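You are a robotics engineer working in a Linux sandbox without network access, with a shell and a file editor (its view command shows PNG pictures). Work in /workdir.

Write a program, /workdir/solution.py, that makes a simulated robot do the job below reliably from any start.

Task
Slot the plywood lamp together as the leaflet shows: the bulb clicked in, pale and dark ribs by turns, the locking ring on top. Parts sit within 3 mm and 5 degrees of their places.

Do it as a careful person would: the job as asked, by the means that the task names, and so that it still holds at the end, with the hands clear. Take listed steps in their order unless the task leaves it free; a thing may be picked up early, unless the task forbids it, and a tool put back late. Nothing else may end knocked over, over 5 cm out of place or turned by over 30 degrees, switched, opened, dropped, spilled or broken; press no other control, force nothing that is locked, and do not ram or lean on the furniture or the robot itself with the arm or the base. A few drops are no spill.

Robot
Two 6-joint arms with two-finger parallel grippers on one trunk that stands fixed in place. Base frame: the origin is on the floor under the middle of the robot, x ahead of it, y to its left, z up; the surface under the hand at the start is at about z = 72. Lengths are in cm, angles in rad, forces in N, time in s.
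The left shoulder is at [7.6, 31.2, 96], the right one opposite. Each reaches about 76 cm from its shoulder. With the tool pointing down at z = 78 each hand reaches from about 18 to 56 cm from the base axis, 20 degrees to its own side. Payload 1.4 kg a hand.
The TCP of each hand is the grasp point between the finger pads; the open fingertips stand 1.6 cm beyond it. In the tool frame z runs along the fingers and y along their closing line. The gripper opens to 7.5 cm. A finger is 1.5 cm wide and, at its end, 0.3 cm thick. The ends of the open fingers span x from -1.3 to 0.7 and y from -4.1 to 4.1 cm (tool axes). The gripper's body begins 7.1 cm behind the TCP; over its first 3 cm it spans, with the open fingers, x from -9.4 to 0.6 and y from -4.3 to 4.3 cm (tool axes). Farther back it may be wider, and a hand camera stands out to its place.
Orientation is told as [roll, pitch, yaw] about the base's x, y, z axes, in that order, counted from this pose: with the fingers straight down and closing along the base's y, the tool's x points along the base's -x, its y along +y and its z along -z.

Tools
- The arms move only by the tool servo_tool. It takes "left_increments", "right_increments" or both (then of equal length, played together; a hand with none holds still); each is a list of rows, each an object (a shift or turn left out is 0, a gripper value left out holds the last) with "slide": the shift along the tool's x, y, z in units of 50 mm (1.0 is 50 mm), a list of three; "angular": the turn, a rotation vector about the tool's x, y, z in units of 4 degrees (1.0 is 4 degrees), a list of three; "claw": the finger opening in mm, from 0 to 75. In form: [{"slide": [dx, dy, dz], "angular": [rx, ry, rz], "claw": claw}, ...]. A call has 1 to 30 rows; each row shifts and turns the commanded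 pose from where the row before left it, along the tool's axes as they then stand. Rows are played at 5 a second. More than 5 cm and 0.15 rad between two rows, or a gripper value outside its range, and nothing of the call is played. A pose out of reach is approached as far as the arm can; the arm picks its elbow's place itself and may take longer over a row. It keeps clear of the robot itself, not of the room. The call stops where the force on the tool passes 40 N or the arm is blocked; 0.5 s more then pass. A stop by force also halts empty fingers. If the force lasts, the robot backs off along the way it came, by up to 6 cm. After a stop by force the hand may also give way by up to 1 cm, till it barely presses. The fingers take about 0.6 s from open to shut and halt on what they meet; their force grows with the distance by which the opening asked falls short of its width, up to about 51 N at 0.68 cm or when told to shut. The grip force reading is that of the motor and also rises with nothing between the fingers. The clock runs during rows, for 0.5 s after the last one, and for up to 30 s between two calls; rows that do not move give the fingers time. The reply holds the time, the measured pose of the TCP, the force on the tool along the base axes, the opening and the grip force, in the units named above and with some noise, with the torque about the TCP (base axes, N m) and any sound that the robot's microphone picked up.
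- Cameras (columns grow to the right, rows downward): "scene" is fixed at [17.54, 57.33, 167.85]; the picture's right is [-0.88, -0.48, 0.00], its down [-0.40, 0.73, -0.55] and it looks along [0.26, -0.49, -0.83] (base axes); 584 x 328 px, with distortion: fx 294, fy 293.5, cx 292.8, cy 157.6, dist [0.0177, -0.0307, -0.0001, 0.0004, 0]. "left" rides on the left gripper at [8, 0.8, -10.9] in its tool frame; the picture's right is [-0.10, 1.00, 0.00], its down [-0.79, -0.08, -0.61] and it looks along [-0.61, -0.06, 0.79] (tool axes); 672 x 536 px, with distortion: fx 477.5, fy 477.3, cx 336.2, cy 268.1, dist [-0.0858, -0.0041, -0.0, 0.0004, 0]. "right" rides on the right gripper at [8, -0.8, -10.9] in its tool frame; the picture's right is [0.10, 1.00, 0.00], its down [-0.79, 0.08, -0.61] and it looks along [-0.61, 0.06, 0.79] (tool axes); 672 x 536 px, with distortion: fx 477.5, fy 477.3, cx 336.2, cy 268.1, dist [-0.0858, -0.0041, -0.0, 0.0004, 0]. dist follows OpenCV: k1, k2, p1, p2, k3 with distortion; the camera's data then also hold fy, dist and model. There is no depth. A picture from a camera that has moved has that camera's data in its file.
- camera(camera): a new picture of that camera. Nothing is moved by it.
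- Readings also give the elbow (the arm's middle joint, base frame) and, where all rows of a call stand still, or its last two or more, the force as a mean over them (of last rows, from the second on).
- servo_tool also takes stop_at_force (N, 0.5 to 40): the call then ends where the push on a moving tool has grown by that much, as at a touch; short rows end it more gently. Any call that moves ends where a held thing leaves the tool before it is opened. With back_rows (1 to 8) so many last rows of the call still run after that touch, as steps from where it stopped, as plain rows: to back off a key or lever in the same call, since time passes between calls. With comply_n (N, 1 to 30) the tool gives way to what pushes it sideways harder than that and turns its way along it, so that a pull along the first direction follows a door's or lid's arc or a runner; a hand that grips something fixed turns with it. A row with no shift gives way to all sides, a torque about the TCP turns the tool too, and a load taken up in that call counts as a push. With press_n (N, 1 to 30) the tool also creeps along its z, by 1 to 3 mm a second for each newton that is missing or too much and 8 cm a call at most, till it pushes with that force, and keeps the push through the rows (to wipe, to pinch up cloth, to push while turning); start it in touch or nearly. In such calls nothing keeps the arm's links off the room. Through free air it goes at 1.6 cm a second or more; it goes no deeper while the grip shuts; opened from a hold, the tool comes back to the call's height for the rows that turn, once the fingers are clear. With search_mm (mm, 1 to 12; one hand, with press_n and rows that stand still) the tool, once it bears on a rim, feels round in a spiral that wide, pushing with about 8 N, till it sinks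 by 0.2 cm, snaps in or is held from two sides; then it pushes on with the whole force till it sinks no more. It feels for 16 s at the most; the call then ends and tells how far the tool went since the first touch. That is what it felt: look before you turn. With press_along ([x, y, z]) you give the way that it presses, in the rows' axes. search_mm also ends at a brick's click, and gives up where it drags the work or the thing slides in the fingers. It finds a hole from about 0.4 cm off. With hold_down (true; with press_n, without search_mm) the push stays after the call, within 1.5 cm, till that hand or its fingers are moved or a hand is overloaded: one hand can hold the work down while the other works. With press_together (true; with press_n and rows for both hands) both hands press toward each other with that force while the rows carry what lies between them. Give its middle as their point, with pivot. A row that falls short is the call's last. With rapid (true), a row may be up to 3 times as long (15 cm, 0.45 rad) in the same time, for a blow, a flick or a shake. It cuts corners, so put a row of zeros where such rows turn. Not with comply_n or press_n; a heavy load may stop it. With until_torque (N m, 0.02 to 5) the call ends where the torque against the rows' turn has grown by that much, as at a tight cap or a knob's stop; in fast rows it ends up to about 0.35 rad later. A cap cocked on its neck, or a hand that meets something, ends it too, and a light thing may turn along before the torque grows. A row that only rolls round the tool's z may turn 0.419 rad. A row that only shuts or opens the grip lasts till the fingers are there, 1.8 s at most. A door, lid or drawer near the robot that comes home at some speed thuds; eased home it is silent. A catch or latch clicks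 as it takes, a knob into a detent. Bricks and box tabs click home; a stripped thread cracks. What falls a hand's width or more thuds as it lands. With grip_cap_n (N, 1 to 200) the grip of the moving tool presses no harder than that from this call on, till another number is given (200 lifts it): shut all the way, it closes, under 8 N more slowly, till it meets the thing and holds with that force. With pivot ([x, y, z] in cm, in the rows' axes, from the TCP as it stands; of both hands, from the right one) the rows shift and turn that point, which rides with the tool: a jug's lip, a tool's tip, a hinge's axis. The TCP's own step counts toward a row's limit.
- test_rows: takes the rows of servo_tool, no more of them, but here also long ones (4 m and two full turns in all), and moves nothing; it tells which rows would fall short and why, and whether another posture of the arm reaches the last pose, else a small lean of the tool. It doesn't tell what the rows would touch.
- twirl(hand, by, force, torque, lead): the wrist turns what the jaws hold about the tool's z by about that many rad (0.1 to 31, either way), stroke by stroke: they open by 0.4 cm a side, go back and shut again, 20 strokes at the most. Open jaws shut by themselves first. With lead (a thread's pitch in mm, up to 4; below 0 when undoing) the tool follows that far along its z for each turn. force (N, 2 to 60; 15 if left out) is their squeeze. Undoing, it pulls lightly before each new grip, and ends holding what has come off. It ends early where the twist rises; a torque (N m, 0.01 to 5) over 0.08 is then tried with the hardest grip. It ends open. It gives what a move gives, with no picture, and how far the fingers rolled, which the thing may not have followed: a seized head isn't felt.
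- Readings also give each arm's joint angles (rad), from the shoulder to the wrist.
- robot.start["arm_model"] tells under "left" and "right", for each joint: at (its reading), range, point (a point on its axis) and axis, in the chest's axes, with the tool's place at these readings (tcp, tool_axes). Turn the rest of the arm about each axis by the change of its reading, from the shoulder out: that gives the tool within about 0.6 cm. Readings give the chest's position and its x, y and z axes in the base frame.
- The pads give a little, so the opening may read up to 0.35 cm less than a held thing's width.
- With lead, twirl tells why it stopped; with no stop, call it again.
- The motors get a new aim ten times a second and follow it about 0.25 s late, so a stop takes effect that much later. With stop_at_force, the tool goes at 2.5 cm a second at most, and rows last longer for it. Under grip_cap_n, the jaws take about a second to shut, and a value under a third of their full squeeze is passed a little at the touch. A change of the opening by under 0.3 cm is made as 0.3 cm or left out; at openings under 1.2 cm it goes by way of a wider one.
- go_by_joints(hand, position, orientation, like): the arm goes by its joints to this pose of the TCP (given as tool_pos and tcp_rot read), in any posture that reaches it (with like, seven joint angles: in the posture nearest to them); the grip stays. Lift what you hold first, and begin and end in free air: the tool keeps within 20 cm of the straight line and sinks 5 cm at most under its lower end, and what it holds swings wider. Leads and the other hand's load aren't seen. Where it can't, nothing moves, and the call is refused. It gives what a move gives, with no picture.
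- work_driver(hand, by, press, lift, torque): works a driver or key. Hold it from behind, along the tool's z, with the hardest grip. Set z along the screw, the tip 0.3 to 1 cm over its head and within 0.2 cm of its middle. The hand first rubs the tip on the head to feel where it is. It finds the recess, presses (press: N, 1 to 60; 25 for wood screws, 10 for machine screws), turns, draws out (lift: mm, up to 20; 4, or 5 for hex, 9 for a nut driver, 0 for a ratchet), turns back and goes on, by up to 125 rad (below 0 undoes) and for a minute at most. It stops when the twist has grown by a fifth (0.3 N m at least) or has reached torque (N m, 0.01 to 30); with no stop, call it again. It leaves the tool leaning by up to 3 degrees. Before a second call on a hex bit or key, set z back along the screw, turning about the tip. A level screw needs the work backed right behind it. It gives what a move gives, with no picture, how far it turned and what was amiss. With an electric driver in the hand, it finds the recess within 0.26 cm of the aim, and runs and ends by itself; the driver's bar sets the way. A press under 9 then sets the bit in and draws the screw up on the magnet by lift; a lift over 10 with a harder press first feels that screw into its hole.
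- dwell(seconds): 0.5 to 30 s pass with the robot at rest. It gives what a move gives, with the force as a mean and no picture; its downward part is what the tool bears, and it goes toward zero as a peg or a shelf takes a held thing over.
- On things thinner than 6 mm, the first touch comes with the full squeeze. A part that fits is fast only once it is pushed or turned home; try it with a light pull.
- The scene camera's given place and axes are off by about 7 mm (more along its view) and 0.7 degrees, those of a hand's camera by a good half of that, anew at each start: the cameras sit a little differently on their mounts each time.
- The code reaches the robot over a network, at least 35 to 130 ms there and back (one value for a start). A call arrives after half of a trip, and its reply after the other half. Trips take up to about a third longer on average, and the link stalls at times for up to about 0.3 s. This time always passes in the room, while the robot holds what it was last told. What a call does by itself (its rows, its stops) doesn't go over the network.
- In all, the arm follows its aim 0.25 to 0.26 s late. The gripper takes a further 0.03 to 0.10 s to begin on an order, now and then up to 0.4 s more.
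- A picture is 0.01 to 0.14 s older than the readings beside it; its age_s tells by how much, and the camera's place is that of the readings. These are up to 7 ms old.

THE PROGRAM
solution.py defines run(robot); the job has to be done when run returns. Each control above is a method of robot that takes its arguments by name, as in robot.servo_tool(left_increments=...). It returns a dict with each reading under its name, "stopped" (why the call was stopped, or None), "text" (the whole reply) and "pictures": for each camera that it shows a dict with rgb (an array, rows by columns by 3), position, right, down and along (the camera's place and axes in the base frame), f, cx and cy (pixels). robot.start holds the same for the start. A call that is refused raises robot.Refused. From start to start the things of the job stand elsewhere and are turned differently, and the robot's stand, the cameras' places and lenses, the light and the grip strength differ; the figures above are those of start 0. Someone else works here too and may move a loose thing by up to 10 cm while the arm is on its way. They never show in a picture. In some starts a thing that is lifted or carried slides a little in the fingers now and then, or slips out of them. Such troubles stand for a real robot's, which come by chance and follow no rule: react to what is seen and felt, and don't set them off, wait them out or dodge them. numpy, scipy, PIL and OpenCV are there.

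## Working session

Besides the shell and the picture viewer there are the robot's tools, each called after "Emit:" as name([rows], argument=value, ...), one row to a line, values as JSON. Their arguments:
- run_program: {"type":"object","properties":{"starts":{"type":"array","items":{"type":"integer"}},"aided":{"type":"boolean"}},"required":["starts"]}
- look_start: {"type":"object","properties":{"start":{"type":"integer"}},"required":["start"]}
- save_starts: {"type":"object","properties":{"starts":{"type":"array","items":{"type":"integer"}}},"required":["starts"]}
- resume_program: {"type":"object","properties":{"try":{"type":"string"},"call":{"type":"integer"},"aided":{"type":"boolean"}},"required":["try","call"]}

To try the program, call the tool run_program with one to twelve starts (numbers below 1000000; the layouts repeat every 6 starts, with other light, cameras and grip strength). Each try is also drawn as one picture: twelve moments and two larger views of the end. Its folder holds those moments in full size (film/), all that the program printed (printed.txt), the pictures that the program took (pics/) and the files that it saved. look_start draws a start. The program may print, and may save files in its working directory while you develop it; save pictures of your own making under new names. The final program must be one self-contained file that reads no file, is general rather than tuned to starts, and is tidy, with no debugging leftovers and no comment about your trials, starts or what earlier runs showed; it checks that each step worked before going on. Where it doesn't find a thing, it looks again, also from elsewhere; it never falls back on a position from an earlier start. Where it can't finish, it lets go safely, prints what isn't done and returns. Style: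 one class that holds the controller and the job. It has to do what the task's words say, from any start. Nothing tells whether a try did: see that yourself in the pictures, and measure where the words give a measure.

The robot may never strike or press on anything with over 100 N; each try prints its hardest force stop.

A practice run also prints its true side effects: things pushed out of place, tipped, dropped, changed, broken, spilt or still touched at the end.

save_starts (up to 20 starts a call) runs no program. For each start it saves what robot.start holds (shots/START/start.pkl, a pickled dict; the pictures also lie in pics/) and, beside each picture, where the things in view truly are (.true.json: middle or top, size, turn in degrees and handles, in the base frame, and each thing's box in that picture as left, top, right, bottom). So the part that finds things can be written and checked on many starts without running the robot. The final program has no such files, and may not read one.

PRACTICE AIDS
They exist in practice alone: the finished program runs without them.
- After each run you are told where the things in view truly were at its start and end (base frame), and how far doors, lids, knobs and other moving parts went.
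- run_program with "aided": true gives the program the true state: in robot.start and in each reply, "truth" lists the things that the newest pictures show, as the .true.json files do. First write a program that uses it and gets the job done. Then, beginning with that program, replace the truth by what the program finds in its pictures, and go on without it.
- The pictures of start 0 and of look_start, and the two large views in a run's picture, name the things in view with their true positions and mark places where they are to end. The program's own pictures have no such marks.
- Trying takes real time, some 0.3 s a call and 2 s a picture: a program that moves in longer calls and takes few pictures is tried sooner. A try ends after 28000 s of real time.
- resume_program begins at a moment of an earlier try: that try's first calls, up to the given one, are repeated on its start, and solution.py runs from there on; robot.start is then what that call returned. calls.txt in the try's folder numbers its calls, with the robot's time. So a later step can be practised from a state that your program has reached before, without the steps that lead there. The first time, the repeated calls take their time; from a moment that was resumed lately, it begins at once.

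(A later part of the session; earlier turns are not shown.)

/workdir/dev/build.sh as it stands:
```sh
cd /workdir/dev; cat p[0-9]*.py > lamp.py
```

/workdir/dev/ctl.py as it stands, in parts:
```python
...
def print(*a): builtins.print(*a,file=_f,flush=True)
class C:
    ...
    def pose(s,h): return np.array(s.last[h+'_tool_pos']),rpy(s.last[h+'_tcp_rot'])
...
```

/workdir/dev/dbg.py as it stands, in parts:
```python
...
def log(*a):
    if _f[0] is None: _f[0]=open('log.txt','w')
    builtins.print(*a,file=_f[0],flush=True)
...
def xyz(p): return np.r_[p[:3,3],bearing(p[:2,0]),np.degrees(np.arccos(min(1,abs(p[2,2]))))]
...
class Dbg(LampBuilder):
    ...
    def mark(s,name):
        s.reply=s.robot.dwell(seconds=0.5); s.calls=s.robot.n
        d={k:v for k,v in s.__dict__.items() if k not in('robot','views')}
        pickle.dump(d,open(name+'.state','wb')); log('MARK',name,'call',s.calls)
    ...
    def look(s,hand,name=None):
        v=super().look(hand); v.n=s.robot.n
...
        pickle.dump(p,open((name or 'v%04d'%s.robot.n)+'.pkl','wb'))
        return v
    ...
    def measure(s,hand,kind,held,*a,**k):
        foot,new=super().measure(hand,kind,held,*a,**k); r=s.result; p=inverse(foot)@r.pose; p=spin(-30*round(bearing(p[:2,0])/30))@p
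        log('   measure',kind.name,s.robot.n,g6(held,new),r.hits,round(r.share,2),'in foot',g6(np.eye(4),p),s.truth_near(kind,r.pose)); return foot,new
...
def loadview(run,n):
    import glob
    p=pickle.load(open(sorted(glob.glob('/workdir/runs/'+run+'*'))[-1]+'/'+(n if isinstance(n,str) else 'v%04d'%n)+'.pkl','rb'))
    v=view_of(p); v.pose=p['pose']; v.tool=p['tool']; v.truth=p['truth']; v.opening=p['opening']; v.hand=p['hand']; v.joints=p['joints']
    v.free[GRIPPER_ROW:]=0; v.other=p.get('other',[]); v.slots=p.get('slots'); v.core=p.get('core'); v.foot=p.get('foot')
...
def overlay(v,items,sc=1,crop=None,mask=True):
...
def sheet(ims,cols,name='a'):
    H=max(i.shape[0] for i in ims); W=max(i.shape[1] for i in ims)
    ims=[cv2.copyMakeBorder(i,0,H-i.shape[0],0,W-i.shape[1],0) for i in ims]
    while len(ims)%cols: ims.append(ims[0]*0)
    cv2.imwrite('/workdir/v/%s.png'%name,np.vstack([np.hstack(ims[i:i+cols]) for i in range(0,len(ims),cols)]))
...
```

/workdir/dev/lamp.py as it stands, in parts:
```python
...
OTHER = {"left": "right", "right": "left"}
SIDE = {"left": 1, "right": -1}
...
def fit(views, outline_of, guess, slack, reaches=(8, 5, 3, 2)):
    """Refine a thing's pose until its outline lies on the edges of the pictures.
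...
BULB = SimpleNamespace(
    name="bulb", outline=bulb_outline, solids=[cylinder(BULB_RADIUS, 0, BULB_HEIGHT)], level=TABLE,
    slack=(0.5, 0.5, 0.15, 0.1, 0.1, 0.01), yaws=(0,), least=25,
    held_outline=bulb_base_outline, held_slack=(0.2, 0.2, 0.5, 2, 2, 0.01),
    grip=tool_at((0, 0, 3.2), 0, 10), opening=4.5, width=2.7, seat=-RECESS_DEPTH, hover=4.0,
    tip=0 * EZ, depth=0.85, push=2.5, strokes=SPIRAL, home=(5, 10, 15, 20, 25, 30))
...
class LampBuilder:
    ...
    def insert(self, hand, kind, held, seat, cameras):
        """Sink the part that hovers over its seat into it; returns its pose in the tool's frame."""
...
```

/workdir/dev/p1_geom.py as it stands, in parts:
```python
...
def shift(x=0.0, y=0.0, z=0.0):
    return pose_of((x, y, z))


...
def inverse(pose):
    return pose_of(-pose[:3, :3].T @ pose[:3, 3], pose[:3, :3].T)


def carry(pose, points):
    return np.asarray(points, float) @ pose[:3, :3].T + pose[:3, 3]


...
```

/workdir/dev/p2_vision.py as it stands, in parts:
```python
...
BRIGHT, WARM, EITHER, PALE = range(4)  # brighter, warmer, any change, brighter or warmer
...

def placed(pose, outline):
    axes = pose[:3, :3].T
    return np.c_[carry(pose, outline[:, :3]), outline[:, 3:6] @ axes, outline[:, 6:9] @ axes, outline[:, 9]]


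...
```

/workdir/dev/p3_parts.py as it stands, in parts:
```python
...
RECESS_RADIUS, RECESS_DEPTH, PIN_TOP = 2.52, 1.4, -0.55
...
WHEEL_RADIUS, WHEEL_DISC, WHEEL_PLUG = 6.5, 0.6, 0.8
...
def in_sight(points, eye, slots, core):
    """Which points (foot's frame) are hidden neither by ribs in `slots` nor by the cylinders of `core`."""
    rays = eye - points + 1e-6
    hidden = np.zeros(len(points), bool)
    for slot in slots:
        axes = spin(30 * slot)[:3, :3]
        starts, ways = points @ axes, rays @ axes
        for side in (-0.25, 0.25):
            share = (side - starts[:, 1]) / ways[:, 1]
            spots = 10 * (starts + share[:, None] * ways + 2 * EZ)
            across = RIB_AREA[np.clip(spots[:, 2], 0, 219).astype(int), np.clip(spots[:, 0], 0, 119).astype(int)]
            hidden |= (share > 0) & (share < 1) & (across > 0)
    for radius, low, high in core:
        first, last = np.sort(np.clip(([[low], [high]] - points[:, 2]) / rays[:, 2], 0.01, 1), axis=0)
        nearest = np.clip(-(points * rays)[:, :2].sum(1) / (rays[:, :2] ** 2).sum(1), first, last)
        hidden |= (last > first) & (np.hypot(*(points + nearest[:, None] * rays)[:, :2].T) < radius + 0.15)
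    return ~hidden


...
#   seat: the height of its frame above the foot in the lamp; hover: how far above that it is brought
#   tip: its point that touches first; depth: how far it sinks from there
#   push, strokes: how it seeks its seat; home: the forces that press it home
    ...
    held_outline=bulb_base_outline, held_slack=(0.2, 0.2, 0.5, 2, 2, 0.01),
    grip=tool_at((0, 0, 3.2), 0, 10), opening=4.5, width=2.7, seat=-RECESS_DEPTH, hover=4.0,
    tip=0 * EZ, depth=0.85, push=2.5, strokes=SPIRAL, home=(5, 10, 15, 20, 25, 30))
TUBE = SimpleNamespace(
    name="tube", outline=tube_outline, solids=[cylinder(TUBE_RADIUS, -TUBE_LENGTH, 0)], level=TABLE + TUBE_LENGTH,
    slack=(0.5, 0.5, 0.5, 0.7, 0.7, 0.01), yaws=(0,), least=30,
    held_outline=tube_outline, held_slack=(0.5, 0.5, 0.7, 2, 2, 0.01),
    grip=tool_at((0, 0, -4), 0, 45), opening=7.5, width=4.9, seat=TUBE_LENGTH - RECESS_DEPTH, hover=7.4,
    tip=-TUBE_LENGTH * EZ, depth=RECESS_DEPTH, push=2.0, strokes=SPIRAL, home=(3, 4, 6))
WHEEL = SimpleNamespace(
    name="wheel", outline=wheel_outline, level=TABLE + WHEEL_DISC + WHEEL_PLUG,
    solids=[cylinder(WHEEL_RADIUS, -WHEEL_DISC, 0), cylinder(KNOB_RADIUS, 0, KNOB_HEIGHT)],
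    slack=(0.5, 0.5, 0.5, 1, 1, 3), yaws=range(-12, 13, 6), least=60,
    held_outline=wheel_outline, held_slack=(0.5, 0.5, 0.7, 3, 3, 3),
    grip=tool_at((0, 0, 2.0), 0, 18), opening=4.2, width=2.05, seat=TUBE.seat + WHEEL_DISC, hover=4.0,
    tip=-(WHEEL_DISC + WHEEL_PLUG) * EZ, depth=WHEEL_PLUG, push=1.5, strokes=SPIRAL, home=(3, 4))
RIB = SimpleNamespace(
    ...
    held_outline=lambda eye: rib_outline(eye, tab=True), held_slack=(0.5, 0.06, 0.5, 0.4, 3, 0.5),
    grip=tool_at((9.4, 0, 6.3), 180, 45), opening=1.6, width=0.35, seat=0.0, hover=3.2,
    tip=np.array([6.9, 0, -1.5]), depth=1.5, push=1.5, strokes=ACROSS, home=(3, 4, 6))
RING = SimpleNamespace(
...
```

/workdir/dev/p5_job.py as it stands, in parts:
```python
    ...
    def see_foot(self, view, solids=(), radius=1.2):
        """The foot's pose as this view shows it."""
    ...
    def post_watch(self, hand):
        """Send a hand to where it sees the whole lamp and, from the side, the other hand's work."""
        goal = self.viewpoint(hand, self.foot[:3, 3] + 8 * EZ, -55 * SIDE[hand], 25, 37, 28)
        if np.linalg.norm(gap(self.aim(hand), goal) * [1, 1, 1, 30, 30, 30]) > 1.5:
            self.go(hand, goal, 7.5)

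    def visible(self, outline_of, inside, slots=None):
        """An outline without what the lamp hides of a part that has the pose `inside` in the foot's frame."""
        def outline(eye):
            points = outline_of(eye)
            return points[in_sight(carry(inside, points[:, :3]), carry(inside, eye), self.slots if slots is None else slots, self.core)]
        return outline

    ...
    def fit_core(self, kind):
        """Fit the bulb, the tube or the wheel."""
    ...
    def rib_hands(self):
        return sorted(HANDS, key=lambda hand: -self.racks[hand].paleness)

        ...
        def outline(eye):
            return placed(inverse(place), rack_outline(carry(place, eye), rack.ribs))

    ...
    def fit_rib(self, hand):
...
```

```bash
cd /workdir && cat dev/p5_job.py dev/dbg.py
```

```text
    # -------------------------------------------------------------- finding

    def shoulder_bearing(self, hand, pose):
        return bearing(pose[:3, 3] - self.chain[hand].points[0])

    @staticmethod
    def is_sure(kind, result, share=0.75):
        return result.share > share and result.hits >= kind.least

    def survey(self, kind, views):
        """Note the best find of a part in any of the views, anywhere within reach."""
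        finds = []
        for view in views:
            result = self.locate(view, kind.outline, shift(45, 0, kind.level), kind.slack, 50, kind.yaws)
            if self.is_sure(kind, result) and 22 < result.pose[0, 3] < 72:
                finds.append(result)
                if result.share > 0.9:
                    break
        if finds:
            self.loose[kind.name] = max(finds, key=lambda result: result.hits * result.share).pose

    def find(self, hand, kind):
        """Look for a part where it was last seen, then all round there; returns its pose and the view."""
        last = upright(self.loose[kind.name], kind.level)
        yaw, tilt = self.shoulder_bearing(hand, last), 25 if last[0, 3] > 48 else 8
        for aside, distance in ((0, 28), (0, 38), (9, 36), (-9, 36)):
            target = np.r_[last[:2, 3], (TABLE + kind.level) / 2] + aside * heading(yaw + 90)
            goal = self.viewpoint(hand, target, yaw, tilt, distance)
            if self.reaches(hand, [raised(self.aim(hand)), goal]):
                self.go(hand, goal, 7.5)
                view = self.look(hand)
                result = self.locate(view, kind.outline, last, kind.slack, 14, kind.yaws)
                if self.is_sure(kind, result):
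                    self.loose[kind.name] = result.pose
                    return result.pose, view
        raise Trouble(f"the {kind.name} is not to be found")

    def find_rack(self, hand):
        """Find the rack on a hand's side and how pale its ribs are."""
        side = SIDE[hand]
        for yaw in (0, 22, -22):
            self.go(hand, tool_at((33, 29 * side, CLEAR + 4), yaw * side, 22), 7.5)
            view = self.look(hand)
            result = self.locate(view, rack_outline, shift(60, 28 * side, RIB.level) @ spin(180), RIB.slack, 25, range(-39, 40, 3))
            if result.share > 0.65 and result.hits > 80:
                faces = np.vstack([carry(result.pose @ rack_place(k), np.linspace((7.3, 0, 1), (8.5, 0, 9), 9)) for k in range(6)])
                board = carry(result.pose, np.linspace((9.9, -10, 0), (9.9, 10, 0), 20))
                face, wood = (np.percentile(shades(view, BRIGHT, points), 70) for points in (faces, board))
                self.racks[hand] = SimpleNamespace(pose=result.pose, ribs=list(range(6))[::-side], paleness=face / wood)
                return
        raise Trouble(f"no rack is to be found on the {hand}")

    def obstacles(self, but=None):
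        """Points of the racks, their ribs and the loose parts."""
        points = [carry(pose, np.vstack(KINDS[name].solids)) for name, pose in self.loose.items() if name != but]
        for rack in self.racks.values():
            points += [carry(rack.pose, np.linspace((x, -RACK_END, 0), (x, RACK_END, 0), 9)) for x in (RACK_BACK, RACK_FRONT)]
            points += [carry(rack.pose @ rack_place(k), np.vstack(RIB_SOLIDS)) for k in rack.ribs]
        return np.vstack(points)

    def lamp_points(self):
        pieces = [cylinder(*piece) for piece in [(FOOT_RADIUS, -FOOT_HEIGHT, 0)] + self.core]
        return carry(self.foot, np.vstack(pieces + [carry(spin(30 * k), np.vstack(RIB_SOLIDS)) for k in self.slots]))

    def see_foot(self, view, solids=(), radius=1.2):
        """The foot's pose as this view shows it."""
        view = covered(view, solids)
        for radius, yaws in ((radius, (0,) if radius < 2 else (-6, 0, 6)), (12, range(-12, 13, 6))):
            result = self.locate(view, lambda eye: lamp_outline(eye, self.slots, self.core), self.foot,
                                 (1, 1, 1, 1, 1, 2), radius, yaws)
            if result.share > 0.6 and result.hits > 50:
                self.foot = upright(result.pose, TABLE + FOOT_HEIGHT)
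                return result.pose
        raise Trouble("the lamp's foot is not to be seen")

    def post_watch(self, hand):
        """Send a hand to where it sees the whole lamp and, from the side, the other hand's work."""
        goal = self.viewpoint(hand, self.foot[:3, 3] + 8 * EZ, -55 * SIDE[hand], 25, 37, 28)
        if np.linalg.norm(gap(self.aim(hand), goal) * [1, 1, 1, 30, 30, 30]) > 1.5:
            self.go(hand, goal, 7.5)

    def visible(self, outline_of, inside, slots=None):
        """An outline without what the lamp hides of a part that has the pose `inside` in the foot's frame."""
        def outline(eye):
            points = outline_of(eye)
            return points[in_sight(carry(inside, points[:, :3]), carry(inside, eye), self.slots if slots is None else slots, self.core)]
        return outline

    def measure(self, hand, kind, held, cameras):
        """The foot's pose and the held part's pose in the tool's frame, from one or both hands' cameras."""
        tool, foot, views = self.tool(hand), self.foot, []
        solids = [carry(shift(z=-slide) @ tool @ held, solid) for solid in kind.solids for slide in (0, 0.6)]
        for camera in cameras:
            view = self.look(camera)
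            seen = self.see_foot(view, solids)
            foot = seen if camera == hand else foot
            view.pose = foot @ inverse(seen) @ view.pose
            views.append(view)
        outline = self.visible(kind.held_outline, inverse(foot) @ tool @ held)
        guesses = [shift(z=-slide) @ tool @ spin(pitch, EY) @ held for pitch in (0, 4, -4) for slide in (0, 0.5, 1, -0.4)]
        results = [fit(views, outline, guess, kind.held_slack, (10, 6, 4, 3, 2)) for guess in guesses]
        self.result = best = max(results, key=lambda result: result.hits + 3 * (result is results[0]))
        self.views = views
        return foot, inverse(tool) @ best.pose

    def inspect(self, hand, kind, seat, view=None):
        """How a part lies off its seat in the lamp, as a pose in the seat's frame; None if it does not show."""
        view = view or self.look(hand)
        place = self.see_foot(view) @ seat
        result = self.locate(view, self.visible(kind.outline, seat), place, (0.5, 0.5, 0.5, 2, 2, kind.slack[5]))
        return inverse(place) @ result.pose if self.is_sure(kind, result, 0.6) else None

    # -------------------------------------------------------------- picking

    def choose_grip(self, hand, kind, pose, view):
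        """The tool's pose in a round part's frame that is easy to reach and keeps clear of other things."""
        points = np.vstack([self.obstacles(kind.name), self.lamp_points()])
        if kind is RING:  # the bars of its stand show as wood beside its rim
            beside = carry(pose, np.vstack([arc(radius, -RING_THICKNESS, np.arange(0, 360, 3), 1)[:, :3] for radius in (5.8, 9.2)]))
            warmth = shades(view, WARM, beside)
            points = np.vstack([points, beside[warmth > np.percentile(warmth, 30) + 25]])
        mirror = np.diag([1, SIDE[hand], 1, 1])
        natural = self.shoulder_bearing(hand, pose) - bearing(pose[:2, 0])
        choices = []
        for aside in range(-70, 71, 7):
            grip = spin(natural + aside) @ mirror @ kind.grip @ mirror
            poses = [pose @ grip @ shift(z=-5), pose @ grip]
            room = min(clearance([carry(tool, solid) for solid in hand_solids(kind.opening)], points) for tool in poses)
            choices.append((min(room, 2.5) + 4 * min(self.margin(hand, poses[1]), 0.25) - abs(aside) / 100, grip, poses))
        for _, grip, poses in sorted(choices, key=lambda choice: -choice[0]):
            if self.reaches(hand, [raised(poses[0])] + poses):
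                return grip
        raise Trouble(f"the {kind.name} is out of reach")

    def grasp(self, hand, kind, outline_of, pose, grip):
        """Close in on a part, looking on the way, and grip it; returns its pose in the tool's frame or None."""
        self.go(hand, pose @ grip @ shift(z=-5), kind.opening)
        for stages in ((-2.5, -1, 0), (0, 0)):
            result = self.locate(self.look(hand), outline_of, pose, kind.slack, 1.0)
            if not self.is_sure(kind, result, 0.6):
                break
            pose = result.pose
            self.approach(hand, [pose @ grip @ shift(z=back) for back in stages], 1.0)
        else:
            self.grip(hand, 0)
            if self.holds(hand, kind):
                return inverse(self.tool(hand)) @ pose
            self.grip(hand, kind.opening)
        self.follow(hand, [pose @ grip @ shift(z=-5)], 1.5)
        return None

    def holds(self, hand, kind):
        return abs(self.opening(hand) - kind.width) < min(0.45, 0.55 * kind.width)

    def pick(self, kind):
        """Grasp a loose part with the hand on its side; returns that hand and the part's pose in the tool's frame."""
        hand = "left" if self.loose[kind.name][1, 3] > 3 else "right"
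        self.post_watch(OTHER[hand])
        for _ in range(4):
            pose, view = self.find(hand, kind)
            held = self.grasp(hand, kind, kind.outline, pose, self.choose_grip(hand, kind, pose, view))
            if held is not None:
                return hand, held
        raise Trouble(f"the {kind.name} cannot be grasped")

    def release(self, hand, kind):
        self.grip(hand, kind.opening)
        self.follow(hand, [self.tool(hand) @ shift(z=-5)], 1.0)

    # -------------------------------------------------------------- fitting

    def seek(self, hand, kind, place, goal):
        """Set the held part down over its `place` and rub it about; True once it has begun to sink in."""
        tip, touch = carry(place, kind.tip) + kind.depth * EZ, shift(z=kind.depth) @ goal

        def sunk():
            return (tip - carry(self.tool(hand) @ inverse(touch), tip))[2]

        def bearing_on(sway):
            sway = place[:3, :3] @ sway
            spot = pose_of(0.15 * sway - (0.15 + max(sunk(), 0)) * EZ) @ touch
            return self.pushing(hand, spot, tip, 1.2 * sway - kind.push * EZ)

        self.creep(hand, [shift(z=-0.15) @ touch, bearing_on(0 * EZ)], 0.25)
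        for stroke in kind.strokes:
            if sunk() > 0.5:
                break
            self.creep(hand, [bearing_on(sway) for sway in stroke], 0.3)
        return sunk() > 0.5

    def press(self, hand, kind, place, goal, forces):
        """Push the held part down, harder and harder until it clicks, then relax; True if it clicked."""
        tip, clicked = carry(place, kind.tip), False
        for force in forces:
            height = (carry(self.tool(hand) @ inverse(goal), tip) - tip)[2]
            self.creep(hand, [self.pushing(hand, shift(z=max(height - 0.4, 0)) @ goal, tip, -force * EZ)], 0.6, 2.0)
            clicked = "snap" in self.reply["text"]
            if clicked:
                break
        self.creep(hand, [self.tool(hand)], 1.0, 3.0)
        return clicked

    def insert(self, hand, kind, held, seat, cameras):
        """Sink the part that hovers over its seat into it; returns its pose in the tool's frame."""
        for offset in ((0, 0), (0, 0.1), (0, -0.1), (0.12, 0), (-0.12, 0), (0.1, 0.2), (0.1, -0.2), (0.25, 0), (0, 0)):
            foot, held = self.measure(hand, kind, held, cameras)
            place = foot @ seat @ shift(*offset)
            goal = place @ inverse(held)
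            self.approach(hand, [shift(z=kind.depth + height) @ goal for height in (0.75, 0.5, 0.25)])
            if self.seek(hand, kind, place, goal):
                if self.press(hand, kind, place, goal, kind.home):
                    return held
                if kind is not BULB:
                    foot, held = self.measure(hand, kind, held, cameras)
                    if carry(inverse(foot @ seat) @ self.tool(hand) @ held, kind.tip)[2] - kind.tip[2] < 0.25:
                        return held
            self.creep(hand, [self.tool(hand), shift(z=kind.depth + 1.4) @ goal])
        raise Trouble(f"the {kind.name} does not go into its place")

    def bring(self, hand, kind, held, seat):
        """Carry a round part over its seat; returns the seat, turned by slots to suit the arm."""
        heading_now = bearing(-(self.foot @ seat @ inverse(held))[:2, 0])
        seat = seat @ spin(30 * round(wrap(self.shoulder_bearing(hand, self.foot) - heading_now) / 30))
        hover = shift(z=kind.hover) @ self.foot @ seat @ inverse(held)
        self.follow(hand, [raised(self.aim(hand), hover[2, 3]), hover], 2.0)
        return seat

    def fit_core(self, kind):
        """Fit the bulb, the tube or the wheel."""
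        hand, held = self.pick(kind)
        cameras = [hand, OTHER[hand]] if kind is BULB else [OTHER[hand]]
        seat = self.bring(hand, kind, held, shift(z=kind.seat))
        foot, held = self.measure(hand, kind, held, cameras)
        heights = np.linspace(kind.hover - 0.4, kind.depth + 1.4, 3)
        self.approach(hand, [shift(z=height) @ foot @ seat @ inverse(held) for height in heights], 0.8)
        held = self.insert(hand, kind, held, seat, cameras)
        del self.loose[kind.name]
        if kind is BULB:
            self.slide_foot(hand, held)
        self.release(hand, kind)
        error = self.inspect(hand if kind is BULB else OTHER[hand], kind, seat)
        self.core = CORE[:len(self.core) + 1]
        return error

    # -------------------------------------------------------------- ribs

    def rib_hands(self):
        return sorted(HANDS, key=lambda hand: -self.racks[hand].paleness)

    def work_place(self, hand):
        """Where the lamp is to stand while a hand takes the next rib from its rack and fits it."""
        rack = self.racks[hand]
        rib = rack.pose @ rack_place(rack.ribs[0])
        solids, things = hand_solids(RIB.opening), self.obstacles()
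        lane = np.vstack([carry(rib @ shift(out, 0, RIB.hover) @ RIB.grip, np.vstack(solids)) for out in (0, 3, 6.3)])
        lane = lane[lane[:, 2] < CLEAR + 2, :2]
        swung = spin(SIDE[hand] * (WORK_BEARING - 65)) @ RIB.grip

        def merit(place):
            room = min(np.hypot(*(things - place)[:, :2].T).min() - 10.3,
                       np.hypot(*(lane - place[:2]).T).min() - (10.3 if self.slots else WHEEL_RADIUS),
                       clearance([carry(pose_of(place) @ swung, solid) for solid in solids], things))
            return min(room, 2.5) - 0.05 * abs(place[1] - self.first_foot[1, 3])

        return max((np.array([WORK_X, y, TABLE + FOOT_HEIGHT]) for y in np.arange(-15, 15, 0.5)), key=merit)

    def slide_foot(self, hand, held):
        """Slide the foot to its work place by the clicked bulb, and press that home again."""
        travel = self.work_place(self.rib_hands()[0]) - self.foot[:3, 3]
        if np.linalg.norm(travel) > 1.2:
            self.creep(hand, [pose_of(travel * (1 + 0.4 / np.linalg.norm(travel)) - 0.2 * EZ) @ self.tool(hand)], 0.5)
            self.press(hand, BULB, self.tool(hand) @ held, self.tool(hand), (15, 26))
            self.foot = pose_of(travel) @ self.foot

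    def free_slots(self, hand):
        """The empty slots that are for this hand's ribs."""
        odd = hand != self.rib_hands()[0]
        return [k for k in range(12) if k not in self.slots and (not self.slots or (k - self.slots[0]) % 2 == odd)]

    def slot_bearing(self, hand, slot):
        """Bearing of a slot from the lamp's axis, counted toward the hand's side."""
        return SIDE[hand] * bearing((self.foot @ spin(30 * slot))[:2, 0]) % 360

    def take_rib(self, hand):
        """Grasp the next rib in the rack; returns its pose in the tool's frame."""
        rack = self.racks[hand]
        place = rack_place(rack.ribs[0])

        def outline(eye):
            return placed(inverse(place), rack_outline(carry(place, eye), rack.ribs))

        for radius, distance in ((1.5, 28), (12, 36), (12, 42), (12, 32)):
            rib = upright(rack.pose @ place, RIB.level)
            self.go(hand, self.viewpoint(hand, carry(rib, [8, 0, 4]), bearing(-rib[:2, 0]), 28, distance), 7.5)
            result = self.locate(self.look(hand), outline, rib, RIB.slack, radius, (0,) if radius < 2 else range(-24, 25, 4))
            if self.is_sure(RIB, result, 0.65):
                rack.pose = result.pose @ inverse(place)
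                held = self.grasp(hand, RIB, outline, result.pose, RIB.grip)
                if held is not None:
                    rack.ribs.pop(0)
                    return held
        raise Trouble("a rib cannot be taken from its rack")

    def bring_rib(self, hand, held, seat):
        """Lift a rib from its rack and carry it round the lamp until it hovers just outside its slot."""
        side, height = SIDE[hand], self.foot[2, 3] + RIB.hover
        self.creep(hand, [shift(z=2.2) @ self.tool(hand)], 0.4)
        lifted = upright(self.tool(hand) @ held, height + 0.3)
        first = inverse(self.foot @ seat) @ lifted @ shift(6.3)
        edge = carry(first, [5.2, 0, 0])
        knots = np.linspace((np.hypot(*edge[:2]), bearing(edge), bearing(first[:2, 0])), (11.5, -30 * side, -20 * side), 4)
        path = [self.foot @ seat @ pose_of(radius * heading(angle) + RIB.hover * EZ) @ spin(yaw) @ shift(-5.2)
                for radius, angle, yaw in [*knots, (10.2, -12 * side, -8 * side), (7.7, 0, 0)]]
        self.follow(hand, [rib @ inverse(held) for rib in [lifted] + path], 2.0)

    def enter_notch(self, hand, held, seat):
        """Move a hovering rib inward into the wheel's notch; returns its pose in the tool's frame and its seat."""
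        foot, held = self.measure(hand, RIB, held, [hand, OTHER[hand]])
        wheel = fit(self.views[1:], self.visible(wheel_outline, seat @ shift(z=WHEEL.seat)),
                    foot @ seat @ shift(z=WHEEL.seat), (0.3, 0.3, 0.2, 1, 1, 3))
        self.wheel = wheel, foot @ seat
        if self.is_sure(WHEEL, wheel, 0.6):
            notch = carry(inverse(foot @ seat) @ wheel.pose, [5.9, 0, 0])
            seat = seat @ spin(-np.degrees(np.clip(notch[1], -0.5, 0.5) / notch[2]), EX)
        seat = seat @ shift(0.06)
        self.approach(hand, [foot @ seat @ shift(out, 0, height) @ inverse(held)
                             for out, height in ((2.2, 2.9), (1.6, 2.7), (0.8, 2.55), (0.1, 2.4))])
        return held, seat

    def next_stand(self, hand, slot):
        """The foot's pose for the next rib, or after the last one as near to its first pose as the hand can turn it."""
        side, now = SIDE[hand], self.slot_bearing(hand, slot)
        for worker in self.rib_hands():
            if self.racks[worker].ribs:
                turns = [wrap(SIDE[worker] * (WORK_BEARING - self.slot_bearing(worker, k))) for k in self.free_slots(worker)]
                turn_by = min(turns, key=lambda by: abs(now + side * by - (WORK_BEARING - 35)))
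                return pose_of(self.work_place(worker)) @ spin(bearing(self.foot[:2, 0]) + turn_by)
        back = side * wrap(bearing(self.first_foot[:2, 0]) - bearing(self.foot[:2, 0]))
        turn_by = side * (np.clip(now + back, WORK_BEARING - 60, WORK_BEARING - 14) - now)
        return pose_of(self.first_foot[:3, 3]) @ spin(bearing(self.foot[:2, 0]) + turn_by)

    def swing(self, hand, held, target):
        """Turn and slide the lamp to a new stand by the rib that the hand has just fitted."""
        for _ in range(3):
            centre, tool = self.foot[:3, 3], self.tool(hand)
            travel, turn_by = target[:3, 3] - centre, wrap(bearing(target[:2, 0]) - bearing(self.foot[:2, 0]))
            if np.linalg.norm(travel) < 1.3 and abs(turn_by) < 4.5:
                return
            shares = np.linspace(0, 1, int(abs(turn_by) / 8) + 3)[1:]
            motions = [pose_of(centre + share * travel - 0.15 * EZ) @ spin(share * turn_by) @ pose_of(-centre) for share in shares]
            twisted = pose_of(tool[:3, 3]) @ spin(np.clip(turn_by, -5.5, 5.5)) @ pose_of(axes=tool[:3, :3])  # the grip yields
            self.creep(hand, [motion @ twisted for motion in motions] + [motions[-1] @ tool], 0.9, 3.0)
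            self.press(hand, RIB, self.tool(hand) @ held, self.tool(hand), (3,))
            self.foot = target
            self.see_foot(self.look(hand), [carry(self.tool(hand) @ held, solid) for solid in RIB.solids], 2.5)

    def fit_rib(self, hand):
        self.post_watch(OTHER[hand])
        slot = min(self.free_slots(hand), key=lambda k: abs(self.slot_bearing(hand, k) - (WORK_BEARING - 11)))
        held = self.take_rib(hand)
        self.bring_rib(hand, held, spin(30 * slot))
        held, seat = self.enter_notch(hand, held, spin(30 * slot))
        held = self.insert(hand, RIB, held, seat, [hand, OTHER[hand]])
        self.slots.append(slot)
        self.swing(hand, held, self.next_stand(hand, slot))
        self.release(hand, RIB)

    # -------------------------------------------------------------- the job

    def prepare(self):
        views = self.calibrate()
        for kind in KINDS.values():
            self.survey(kind, views)
        for hand in HANDS:
            self.find_rack(hand)
import pickle, builtins, time, sys
import numpy as np, cv2
import lamp
from lamp import *
np.set_printoptions(precision=2,suppress=True,linewidth=220)
_f=[None]
def log(*a):
    if _f[0] is None: _f[0]=open('log.txt','w')
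    builtins.print(*a,file=_f[0],flush=True)
def g6(a,b):
    v=gap(a,b); return np.r_[v[:3],np.degrees(v[3:])]
def w6(a,b):
    v=(gap(a,b).reshape(2,3)@a[:3,:3].T).ravel(); return np.r_[v[:3],np.degrees(v[3:])]
def xyz(p): return np.r_[p[:3,3],bearing(p[:2,0]),np.degrees(np.arccos(min(1,abs(p[2,2]))))]
class Spy:
    "counts calls like calls.txt and keeps the last picture"
    def __init__(s,r): s.r=r; s.start=r.start; s.Refused=r.Refused; s.n=0; s.truth=r.start.get('truth'); s.pic=None
    def __getattr__(s,name):
        def f(**k):
            s.n+=1; out=getattr(s.r,name)(**k); s.truth=out.get('truth',s.truth)
            if name=='camera': s.pic=out['pictures'][k['camera']]
            return out
        return f
STATE=('chain','faults','command','told_mount','mount','foot')
class Dbg(LampBuilder):
    verbose=True
    def __init__(s,robot,state=None):
        robot=Spy(robot); s.tag=''
        if state is None: super().__init__(robot)
        else:
            s.__dict__.update(pickle.load(open('/workdir/runs/'+state+'.state','rb'))); s.robot=robot; robot.n=s.calls
    def mark(s,name):
        s.reply=s.robot.dwell(seconds=0.5); s.calls=s.robot.n
        d={k:v for k,v in s.__dict__.items() if k not in('robot','views')}
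        pickle.dump(d,open(name+'.state','wb')); log('MARK',name,'call',s.calls)
    def note(s,hand,what=''):
        ex=[l for l in s.reply['text'].split('\n') if not l.startswith(('t:','left_','right_','chest')) and 'joints allow' not in l and not l.startswith(('stops so far','stopped in'))]
        log(' ',s.robot.n,what,hand[0],'at',s.tool(hand)[:3,3],'lag',w6(s.aim(hand),s.tool(hand)),'F',s.reply[hand+'_force'],'w',s.opening(hand),(s.reply['stopped'] or '')[:90],ex or '')
    def move(s,hand,path,*a,**k):
        n=s.robot.n; ok=super().move(hand,path,*a,**k)
        if n==s.robot.n: log('  UNREACHABLE',hand,xyz(path[-1]))
        elif s.verbose or not ok or 'sound' in s.reply['text'] or 'heard' in s.reply['text']: s.note(hand)
        return ok
    def grip(s,hand,*a,**k):
        w=super().grip(hand,*a,**k)
        if s.verbose: s.note(hand,'grip')
        return w
    def look(s,hand,name=None):
        v=super().look(hand); v.n=s.robot.n
        p=dict(s.robot.pic); p.update(other=v.other,slots=list(s.slots),core=list(s.core),foot=s.foot,pose=v.pose,tool=v.tool,hand=hand,opening=v.opening,joints=v.joints,truth=s.robot.truth,mount=s.mount[hand])
        pickle.dump(p,open((name or 'v%04d'%s.robot.n)+'.pkl','wb'))
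        return v
    def jlag(s,hand,what=''):
        "joint lag (deg) and joint torque from the force reading"
        p,pts,ax=forward(s.chain[hand],s.joints(hand)); J=np.c_[np.cross(ax,p[:3,3]-pts),ax].T
        lag=np.linalg.solve(J,(gap(s.told(hand),s.command[hand]).reshape(2,3)@s.told(hand)[:3,:3].T).ravel())
        tau=J.T@np.r_[np.array(s.reply[hand+'_force'])/100,s.reply[hand+'_wrist_torque']]
        log('   J',what,np.degrees(lag),tau); return lag,tau
    def locate(s,view,o,guess,slack,radius=0.0,yaws=(0,)):
        r=super().locate(view,o,guess,slack,radius,yaws)
        if s.verbose or r.share<.8: log('   locate',getattr(o,'__name__',''),getattr(view,'n',''),'r',radius,w6(guess,r.pose),r.hits,round(r.share,2))
        return r
    def measure(s,hand,kind,held,*a,**k):
        foot,new=super().measure(hand,kind,held,*a,**k); r=s.result; p=inverse(foot)@r.pose; p=spin(-30*round(bearing(p[:2,0])/30))@p
        log('   measure',kind.name,s.robot.n,g6(held,new),r.hits,round(r.share,2),'in foot',g6(np.eye(4),p),s.truth_near(kind,r.pose)); return foot,new
    def truth_near(s,kind,pose):
        rs=[x for x in s.robot.truth or [] if kind.name in x['name']]
        if not rs: return ''
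        x=min(rs,key=lambda x: np.linalg.norm(np.array(x['centre'])-carry(pose,[7.75,0,7.95]))); return 'TRUE',x['centre'],x['yaw'],x['tilt']
    def seek(s,hand,kind,place,goal):
        s.at=(place,goal,kind); s.where(hand,'before'); ok=super().seek(hand,kind,place,goal); s.at=None; log('   seek',kind.name,ok); return ok
    at=None
    def where(s,hand,what=''):
        place,goal,kind=s.at; t=place@pose_of(kind.tip); log('    >',s.robot.n,what,g6(t,s.tool(hand)@inverse(goal)@t),s.reply[hand+'_force'])
    def creep(s,hand,*a,**k):
        super().creep(hand,*a,**k)
        if s.at: s.where(hand)
    def press(s,hand,kind,place,goal,forces):
        s.at=(place,goal,kind); ok=super().press(hand,kind,place,goal,forces); s.at=None; return ok
    def grasp(s,hand,kind,o,pose,grip):
        held=super().grasp(hand,kind,o,pose,grip)
        log('  grasp',kind.name,s.robot.n,'yaw',round(bearing(-s.tool(hand)[:2,0])),None if held is None else g6(grip,inverse(held)),s.opening(hand)); return held
    def enter_notch(s,hand,held,seat):
        out=super().enter_notch(hand,held,seat); w,p=s.wheel; log('   wheel',g6(p,w.pose),w.hits,round(w.share,2)); return out
    def swing(s,hand,held,target):
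        n=s.robot.n; a=xyz(s.foot); super().swing(hand,held,target); log('  swing',s.robot.n-n,'calls from',a[:4],'target',xyz(target)[:4],'got',xyz(s.foot)[:4])
    def inspect(s,hand,kind,*a,**k):
        e=super().inspect(hand,kind,*a,**k); log('  inspect',kind.name,s.robot.n,None if e is None else g6(np.eye(4),e)); return e
    def reaches(s,hand,path):
        ok=super().reaches(hand,path)
        if not ok: log('  not reachable',hand,xyz(path[-1]))
        return ok
    def true(s,name,k=0): return [x for x in s.robot.truth if x['name']==name][k]
def loadview(run,n):
    import glob
    p=pickle.load(open(sorted(glob.glob('/workdir/runs/'+run+'*'))[-1]+'/'+(n if isinstance(n,str) else 'v%04d'%n)+'.pkl','rb'))
    v=view_of(p); v.pose=p['pose']; v.tool=p['tool']; v.truth=p['truth']; v.opening=p['opening']; v.hand=p['hand']; v.joints=p['joints']
    v.free[GRIPPER_ROW:]=0; v.other=p.get('other',[]); v.slots=p.get('slots'); v.core=p.get('core'); v.foot=p.get('foot')
    return covered(v,v.other+[carry(v.tool,s) for s in finger_solids(v.opening)],5)
def overlay(v,items,sc=1,crop=None,mask=True):
    im=v.rgb.astype(np.uint8)[...,::-1].copy()
    if mask: im[(cv2.dilate(v.free,np.ones((3,3)))>0)&(v.free==0)]=(255,128,0)
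    im=cv2.resize(im,None,fx=sc,fy=sc,interpolation=cv2.INTER_CUBIC)
    for outline_of,pose in items:
        o=outline_of((inverse(pose)@v.pose)[:3,3]); uv,n=draw(v,o,inverse(v.pose)@pose)
        for (a,b),k in zip(uv,o[:,9]):
            if abs(a)<2000 and abs(b)<2000: cv2.circle(im,(int(((a+.5)*sc-.5)*16),int(((b+.5)*sc-.5)*16)),16,[(0,255,0),(255,0,255),(0,0,255),(0,200,255)][int(k)],-1,cv2.LINE_AA,4)
    if crop is not None: x,y,w,h=[int(c*sc) for c in crop]; im=im[max(y,0):max(y,0)+h,max(x,0):max(x,0)+w]
    return cv2.rotate(im,cv2.ROTATE_180)
def sheet(ims,cols,name='a'):
    H=max(i.shape[0] for i in ims); W=max(i.shape[1] for i in ims)
    ims=[cv2.copyMakeBorder(i,0,H-i.shape[0],0,W-i.shape[1],0) for i in ims]
    while len(ims)%cols: ims.append(ims[0]*0)
    cv2.imwrite('/workdir/v/%s.png'%name,np.vstack([np.hstack(ims[i:i+cols]) for i in range(0,len(ims),cols)]))
def replaced(run,state='cal'):
    "views of a run, placed with the calibration of a saved state"
    import glob
    d=sorted(glob.glob('/workdir/runs/'+run+'*'))[-1]
    c=LampBuilder.__new__(LampBuilder); c.__dict__.update(pickle.load(open(d+'/'+state+'.state','rb')))
    out=[]
    for f in sorted(glob.glob(d+'/v*.pkl')):
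        n=int(f[-8:-4])
        if n<c.calls: v=c.place_view(loadview(run,n)); v.n=n; out.append(v)
    return c,out
```

```bash
cd /workdir && cat > /tmp/a.py <<'E'
import sys; sys.path.insert(0,'/workdir/dev')
from dbg import *
ims=[]
for n in (96,149):
    v=loadview('018',n)
    ims.append(overlay(v,[],1.4,(130,0,440,430)))
sheet(ims,2)
E
python3 /tmp/a.py
```

```text
(no output)
```

View /workdir/v/a.png

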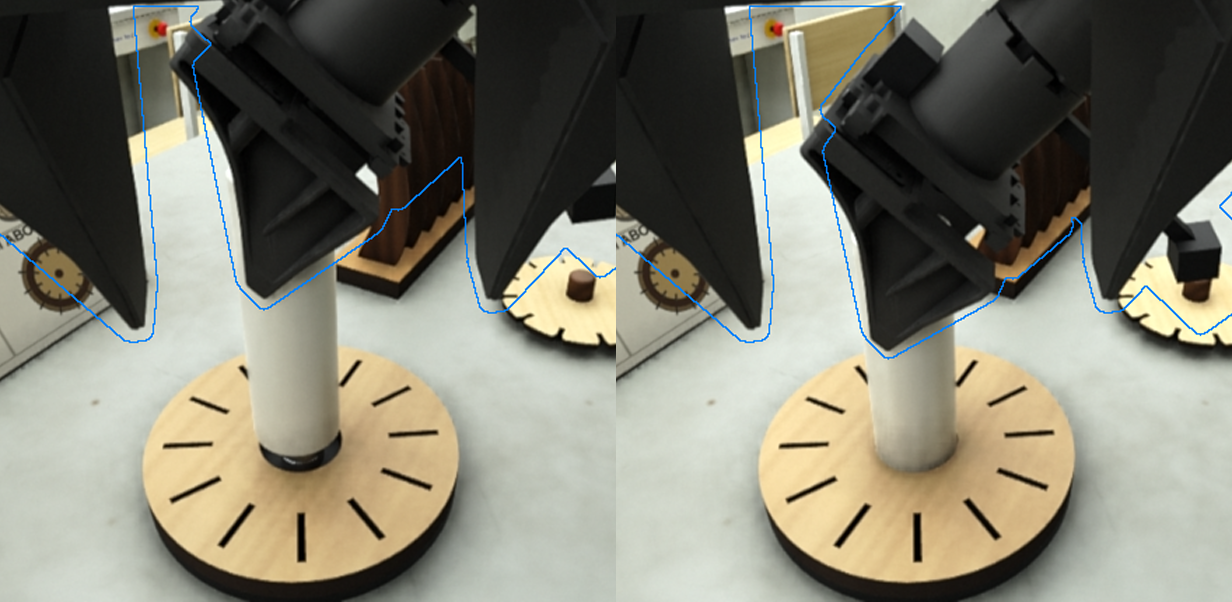

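```bash
cd /workdir && cat > /tmp/a.py <<'E'
import sys; sys.path.insert(0,'/workdir/dev')
from dbg import *
ims=[]
for n in (74,):
    v=loadview('018',n)
    f=fit([v],foot_outline,v.foot,(1,1,1,1,1,2),(20,12,8,5,3,2)); print(f.hits,f.share)
    ims.append(overlay(v,[],1.4,(130,0,440,430)))
    ims.append(overlay(v,[(bulb_outline,f.pose@shift(z=BULB.seat))],1.4,(130,0,440,430)))
sheet(ims,2)
E
python3 /tmp/a.py
```

```text
182 0.9629629629629629
```

View /workdir/v/a.png

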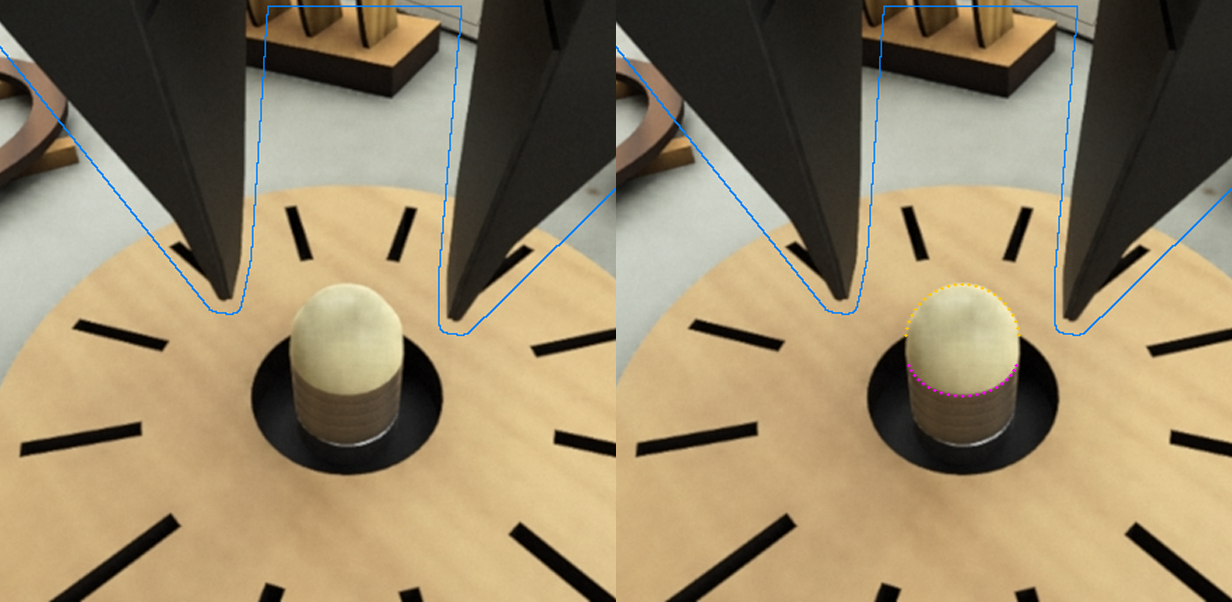

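```bash
cd /workdir && python3 - <<'E'
import re
def sub(f,a,b,n=1):
    s=open(f).read(); assert s.count(a)>=1,(f,a); open(f,'w').write(s.replace(a,b) if n==0 else s.replace(a,b,n))
f='dev/p3_parts.py'
sub(f,'''    """Which points (foot's frame) are hidden neither by ribs in `slots` nor by the cylinders of `core`."""
    rays = eye - points + 1e-6
    hidden = np.zeros(len(points), bool)''','''    """Which points (foot's frame) are hidden by neither the foot, the ribs in `slots` nor the cylinders of `core`."""
    rays = eye - points + 1e-6
    hidden = points[:, 2] < -0.3''')
sub(f,'''#   tip: its point''','''#   posts: the bearings from which the other hand looks at it there; own_view: the holding hand looks too
#   tip: its point''')
sub(f,'''seat=-RECESS_DEPTH, hover=4.0,
    tip''','''seat=-RECESS_DEPTH, hover=4.0,
    posts=(55,), own_view=True, tip''')
sub(f,'''hover=7.4,
    tip''','''hover=7.4,
    posts=(84, 48), own_view=False, tip''')
sub(f,'''TUBE.seat + WHEEL_DISC, hover=4.0,
    tip''','''TUBE.seat + WHEEL_DISC, hover=4.0,
    posts=(55,), own_view=False, tip''')
sub(f,'''hover=3.2,
    tip''','''hover=3.2,
    posts=(55,), own_view=True, tip''')
f='dev/p5_job.py'
sub(f,'''    def post_watch(self, hand):''','''    def post_watch(self, hand, post=55):''')
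sub(f,'''-55 * SIDE[hand], 25, 37, 28)''','''-post * SIDE[hand], 25, 37, 28)''')
sub(f,'''    def measure(self, hand, kind, held, cameras):
        """The foot's pose and the held part's pose in the tool's frame, from one or both hands' cameras."""
        tool, foot, views = self.tool(hand), self.foot, []
        solids = [carry(shift(z=-slide) @ tool @ held, solid) for solid in kind.solids for slide in (0, 0.6)]
        for camera in cameras:
            view = self.look(camera)
            seen = self.see_foot(view, solids)
            foot = seen if camera == hand else foot
            view.pose = foot @ inverse(seen) @ view.pose
            views.append(view)
''','''    def measure(self, hand, kind, held):
        """The foot's pose and the held part's pose in the tool's frame, from one or both hands' cameras."""
        tool, foot, views = self.tool(hand), self.foot, [self.look(hand)] if kind.own_view else []
        for post in kind.posts:
            self.post_watch(OTHER[hand], post)
            views.append(self.look(OTHER[hand]))
        solids = [carry(shift(z=-slide) @ tool @ held, solid) for solid in kind.solids for slide in (0, 0.6)]
        for view in views:
            seen = self.see_foot(view, solids)
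            foot = seen if view.hand == hand else foot
            view.pose = foot @ inverse(seen) @ view.pose
''')
sub(f,', cameras)',')',0)
sub(f,''', [hand, OTHER[hand]])''',')',0)
sub(f,'''        cameras = [hand, OTHER[hand]] if kind is BULB else [OTHER[hand]]
''','')
sub(f,'''self.visible(kind.outline, seat), place''','''self.visible(lambda eye: any_edge(kind.outline(eye)), seat), place''')
f='dev/p2_vision.py'
sub(f,'''def placed(pose, outline):''','''def any_edge(outline):
    """The same outline, whichever of its sides is the brighter."""
    return np.c_[outline[:, :9], np.full(len(outline), EITHER)]


def placed(pose, outline):''')
E
sh dev/build.sh; cat > solution.py <<'E'
import sys; sys.path.insert(0,'/workdir/dev')
from dbg import *
def run(robot):
    c=Dbg(robot,'018_start1/bulb'); c.verbose=False; t=time.time()
    for kind in (TUBE,WHEEL):
        log('=====',kind.name); c.fit_core(kind); log(xyz(c.foot),time.time()-t); c.mark(kind.name)
    for h in c.rib_hands():
        while c.racks[h].ribs:
            log('===== rib',len(c.slots),time.time()-t); c.fit_rib(h); c.mark('rib%d'%len(c.slots))
E
grep -n "cameras" dev/p5_job.py; tail -5 runs/018_start1/calls.txt
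```

```text
91:        """The foot's pose and the held part's pose in the tool's frame, from one or both hands' cameras."""
240 367.7 s servo_tool
241 369.1 s servo_tool
242 370.6 s servo_tool
243 370.7 s camera
244 373.3 s servo_tool
```

Emit:
resume_program(try="018_start1", call=75, aided=true)

```text
start 1: the program crashed; ended at 740 s after 450 calls; force stops 0; side effects: sl pale0 is still touched; picture: runs/019_start1/film.png
truly, at the start (base frame, cm): lamp foot middle [42.8, -1.0, 73.2], turned -86.0 degrees; diffuser tube middle [62.9, -3.8, 80.0], turned -103.0 degrees; notched wheel middle [34.6, -29.9, 73.7], turned -59.0 degrees; pale rib middle [53.6, 30.5, 81.9], turned -156.0 degrees; pale rib middle [55.1, 27.2, 81.9], turned -156.0 degrees; pale rib middle [56.6, 23.9, 81.9], turned -156.0 degrees; pale rib middle [58.1, 20.6, 81.9], turned -156.0 degrees; pale rib middle [59.6, 17.4, 81.9], turned -156.0 degrees; pale rib middle [61.0, 14.1, 81.9], turned -156.0 degrees; dark rib middle [51.0, -25.6, 81.9], turned -179.0 degrees; dark rib middle [51.1, -29.2, 81.9], turned -179.0 degrees; dark rib middle [51.2, -32.8, 81.9], turned -179.0 degrees; dark rib middle [51.3, -36.4, 81.9], turned -179.0 degrees; dark rib middle [51.3, -40.0, 81.9], turned -179.0 degrees; dark rib middle [51.4, -43.6, 81.9], turned -179.0 degrees; locking ring middle [37.2, 22.1, 73.3], turned -102.0 degrees
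truly, at the end (base frame, cm): lamp foot middle [45.6, -0.6, 73.2], turned -23.0 degrees; diffuser tube middle [46.0, -0.8, 81.1], turned -30.0 degrees; notched wheel middle [46.6, -1.1, 90.0], turned 39.0 degrees; pale rib middle [38.3, 2.0, 84.9], turned 157.0 degrees; pale rib middle [45.0, 7.1, 82.4], turned 97.0 degrees; pale rib middle [52.2, 3.8, 82.5], turned 37.0 degrees; pale rib middle [53.3, -3.8, 82.5], turned -22.0 degrees; pale rib middle [47.2, -8.6, 82.5], turned -83.0 degrees; pale rib middle [39.8, -5.8, 82.4], turned -143.0 degrees; dark rib middle [51.0, -25.6, 81.9], turned -179.0 degrees; dark rib middle [51.1, -29.2, 81.9], turned -179.0 degrees; dark rib middle [51.2, -32.8, 81.9], turned -179.0 degrees; dark rib middle [51.3, -36.4, 81.9], turned -179.0 degrees; dark rib middle [51.3, -40.0, 81.9], turned -179.0 degrees; dark rib middle [51.4, -43.6, 81.9], turned -179.0 degrees; locking ring middle [37.2, 22.1, 73.3], turned -102.0 degrees
Traceback (most recent call last):
  File "solution.py", line 9, in run
    log('===== rib',len(c.slots),time.time()-t); c.fit_rib(h); c.mark('rib%d'%len(c.slots))
                                                 ~~~~~~~~~^^^
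  File "/workdir/dev/lamp.py", line 1226, in fit_rib
    held = self.insert(hand, RIB, held, seat)
  File "/workdir/dev/lamp.py", line 1070, in insert
    foot, held = self.measure(hand, kind, held)
                 ~~~~~~~~~~~~^^^^^^^^^^^^^^^^^^
  File "/workdir/dev/dbg.py", line 64, in measure
    foot,new=super().measure(hand,kind,held,*a,**k); r=s.result; p=inverse(foot)@r.pose; p=spin(-30*round(bearing(p[:2,0])/30))@p
             ~~~~~~~~~~~~~~~^^^^^^^^^^^^^^^^^^^^^^^
  File "/workdir/dev/lamp.py", line 960, in measure
    seen = self.see_foot(view, solids)
  File "/workdir/dev/lamp.py", line 937, in see_foot
    raise Trouble("the lamp's foot is not to be seen")
RuntimeError: the lamp's foot is not to be seen
```

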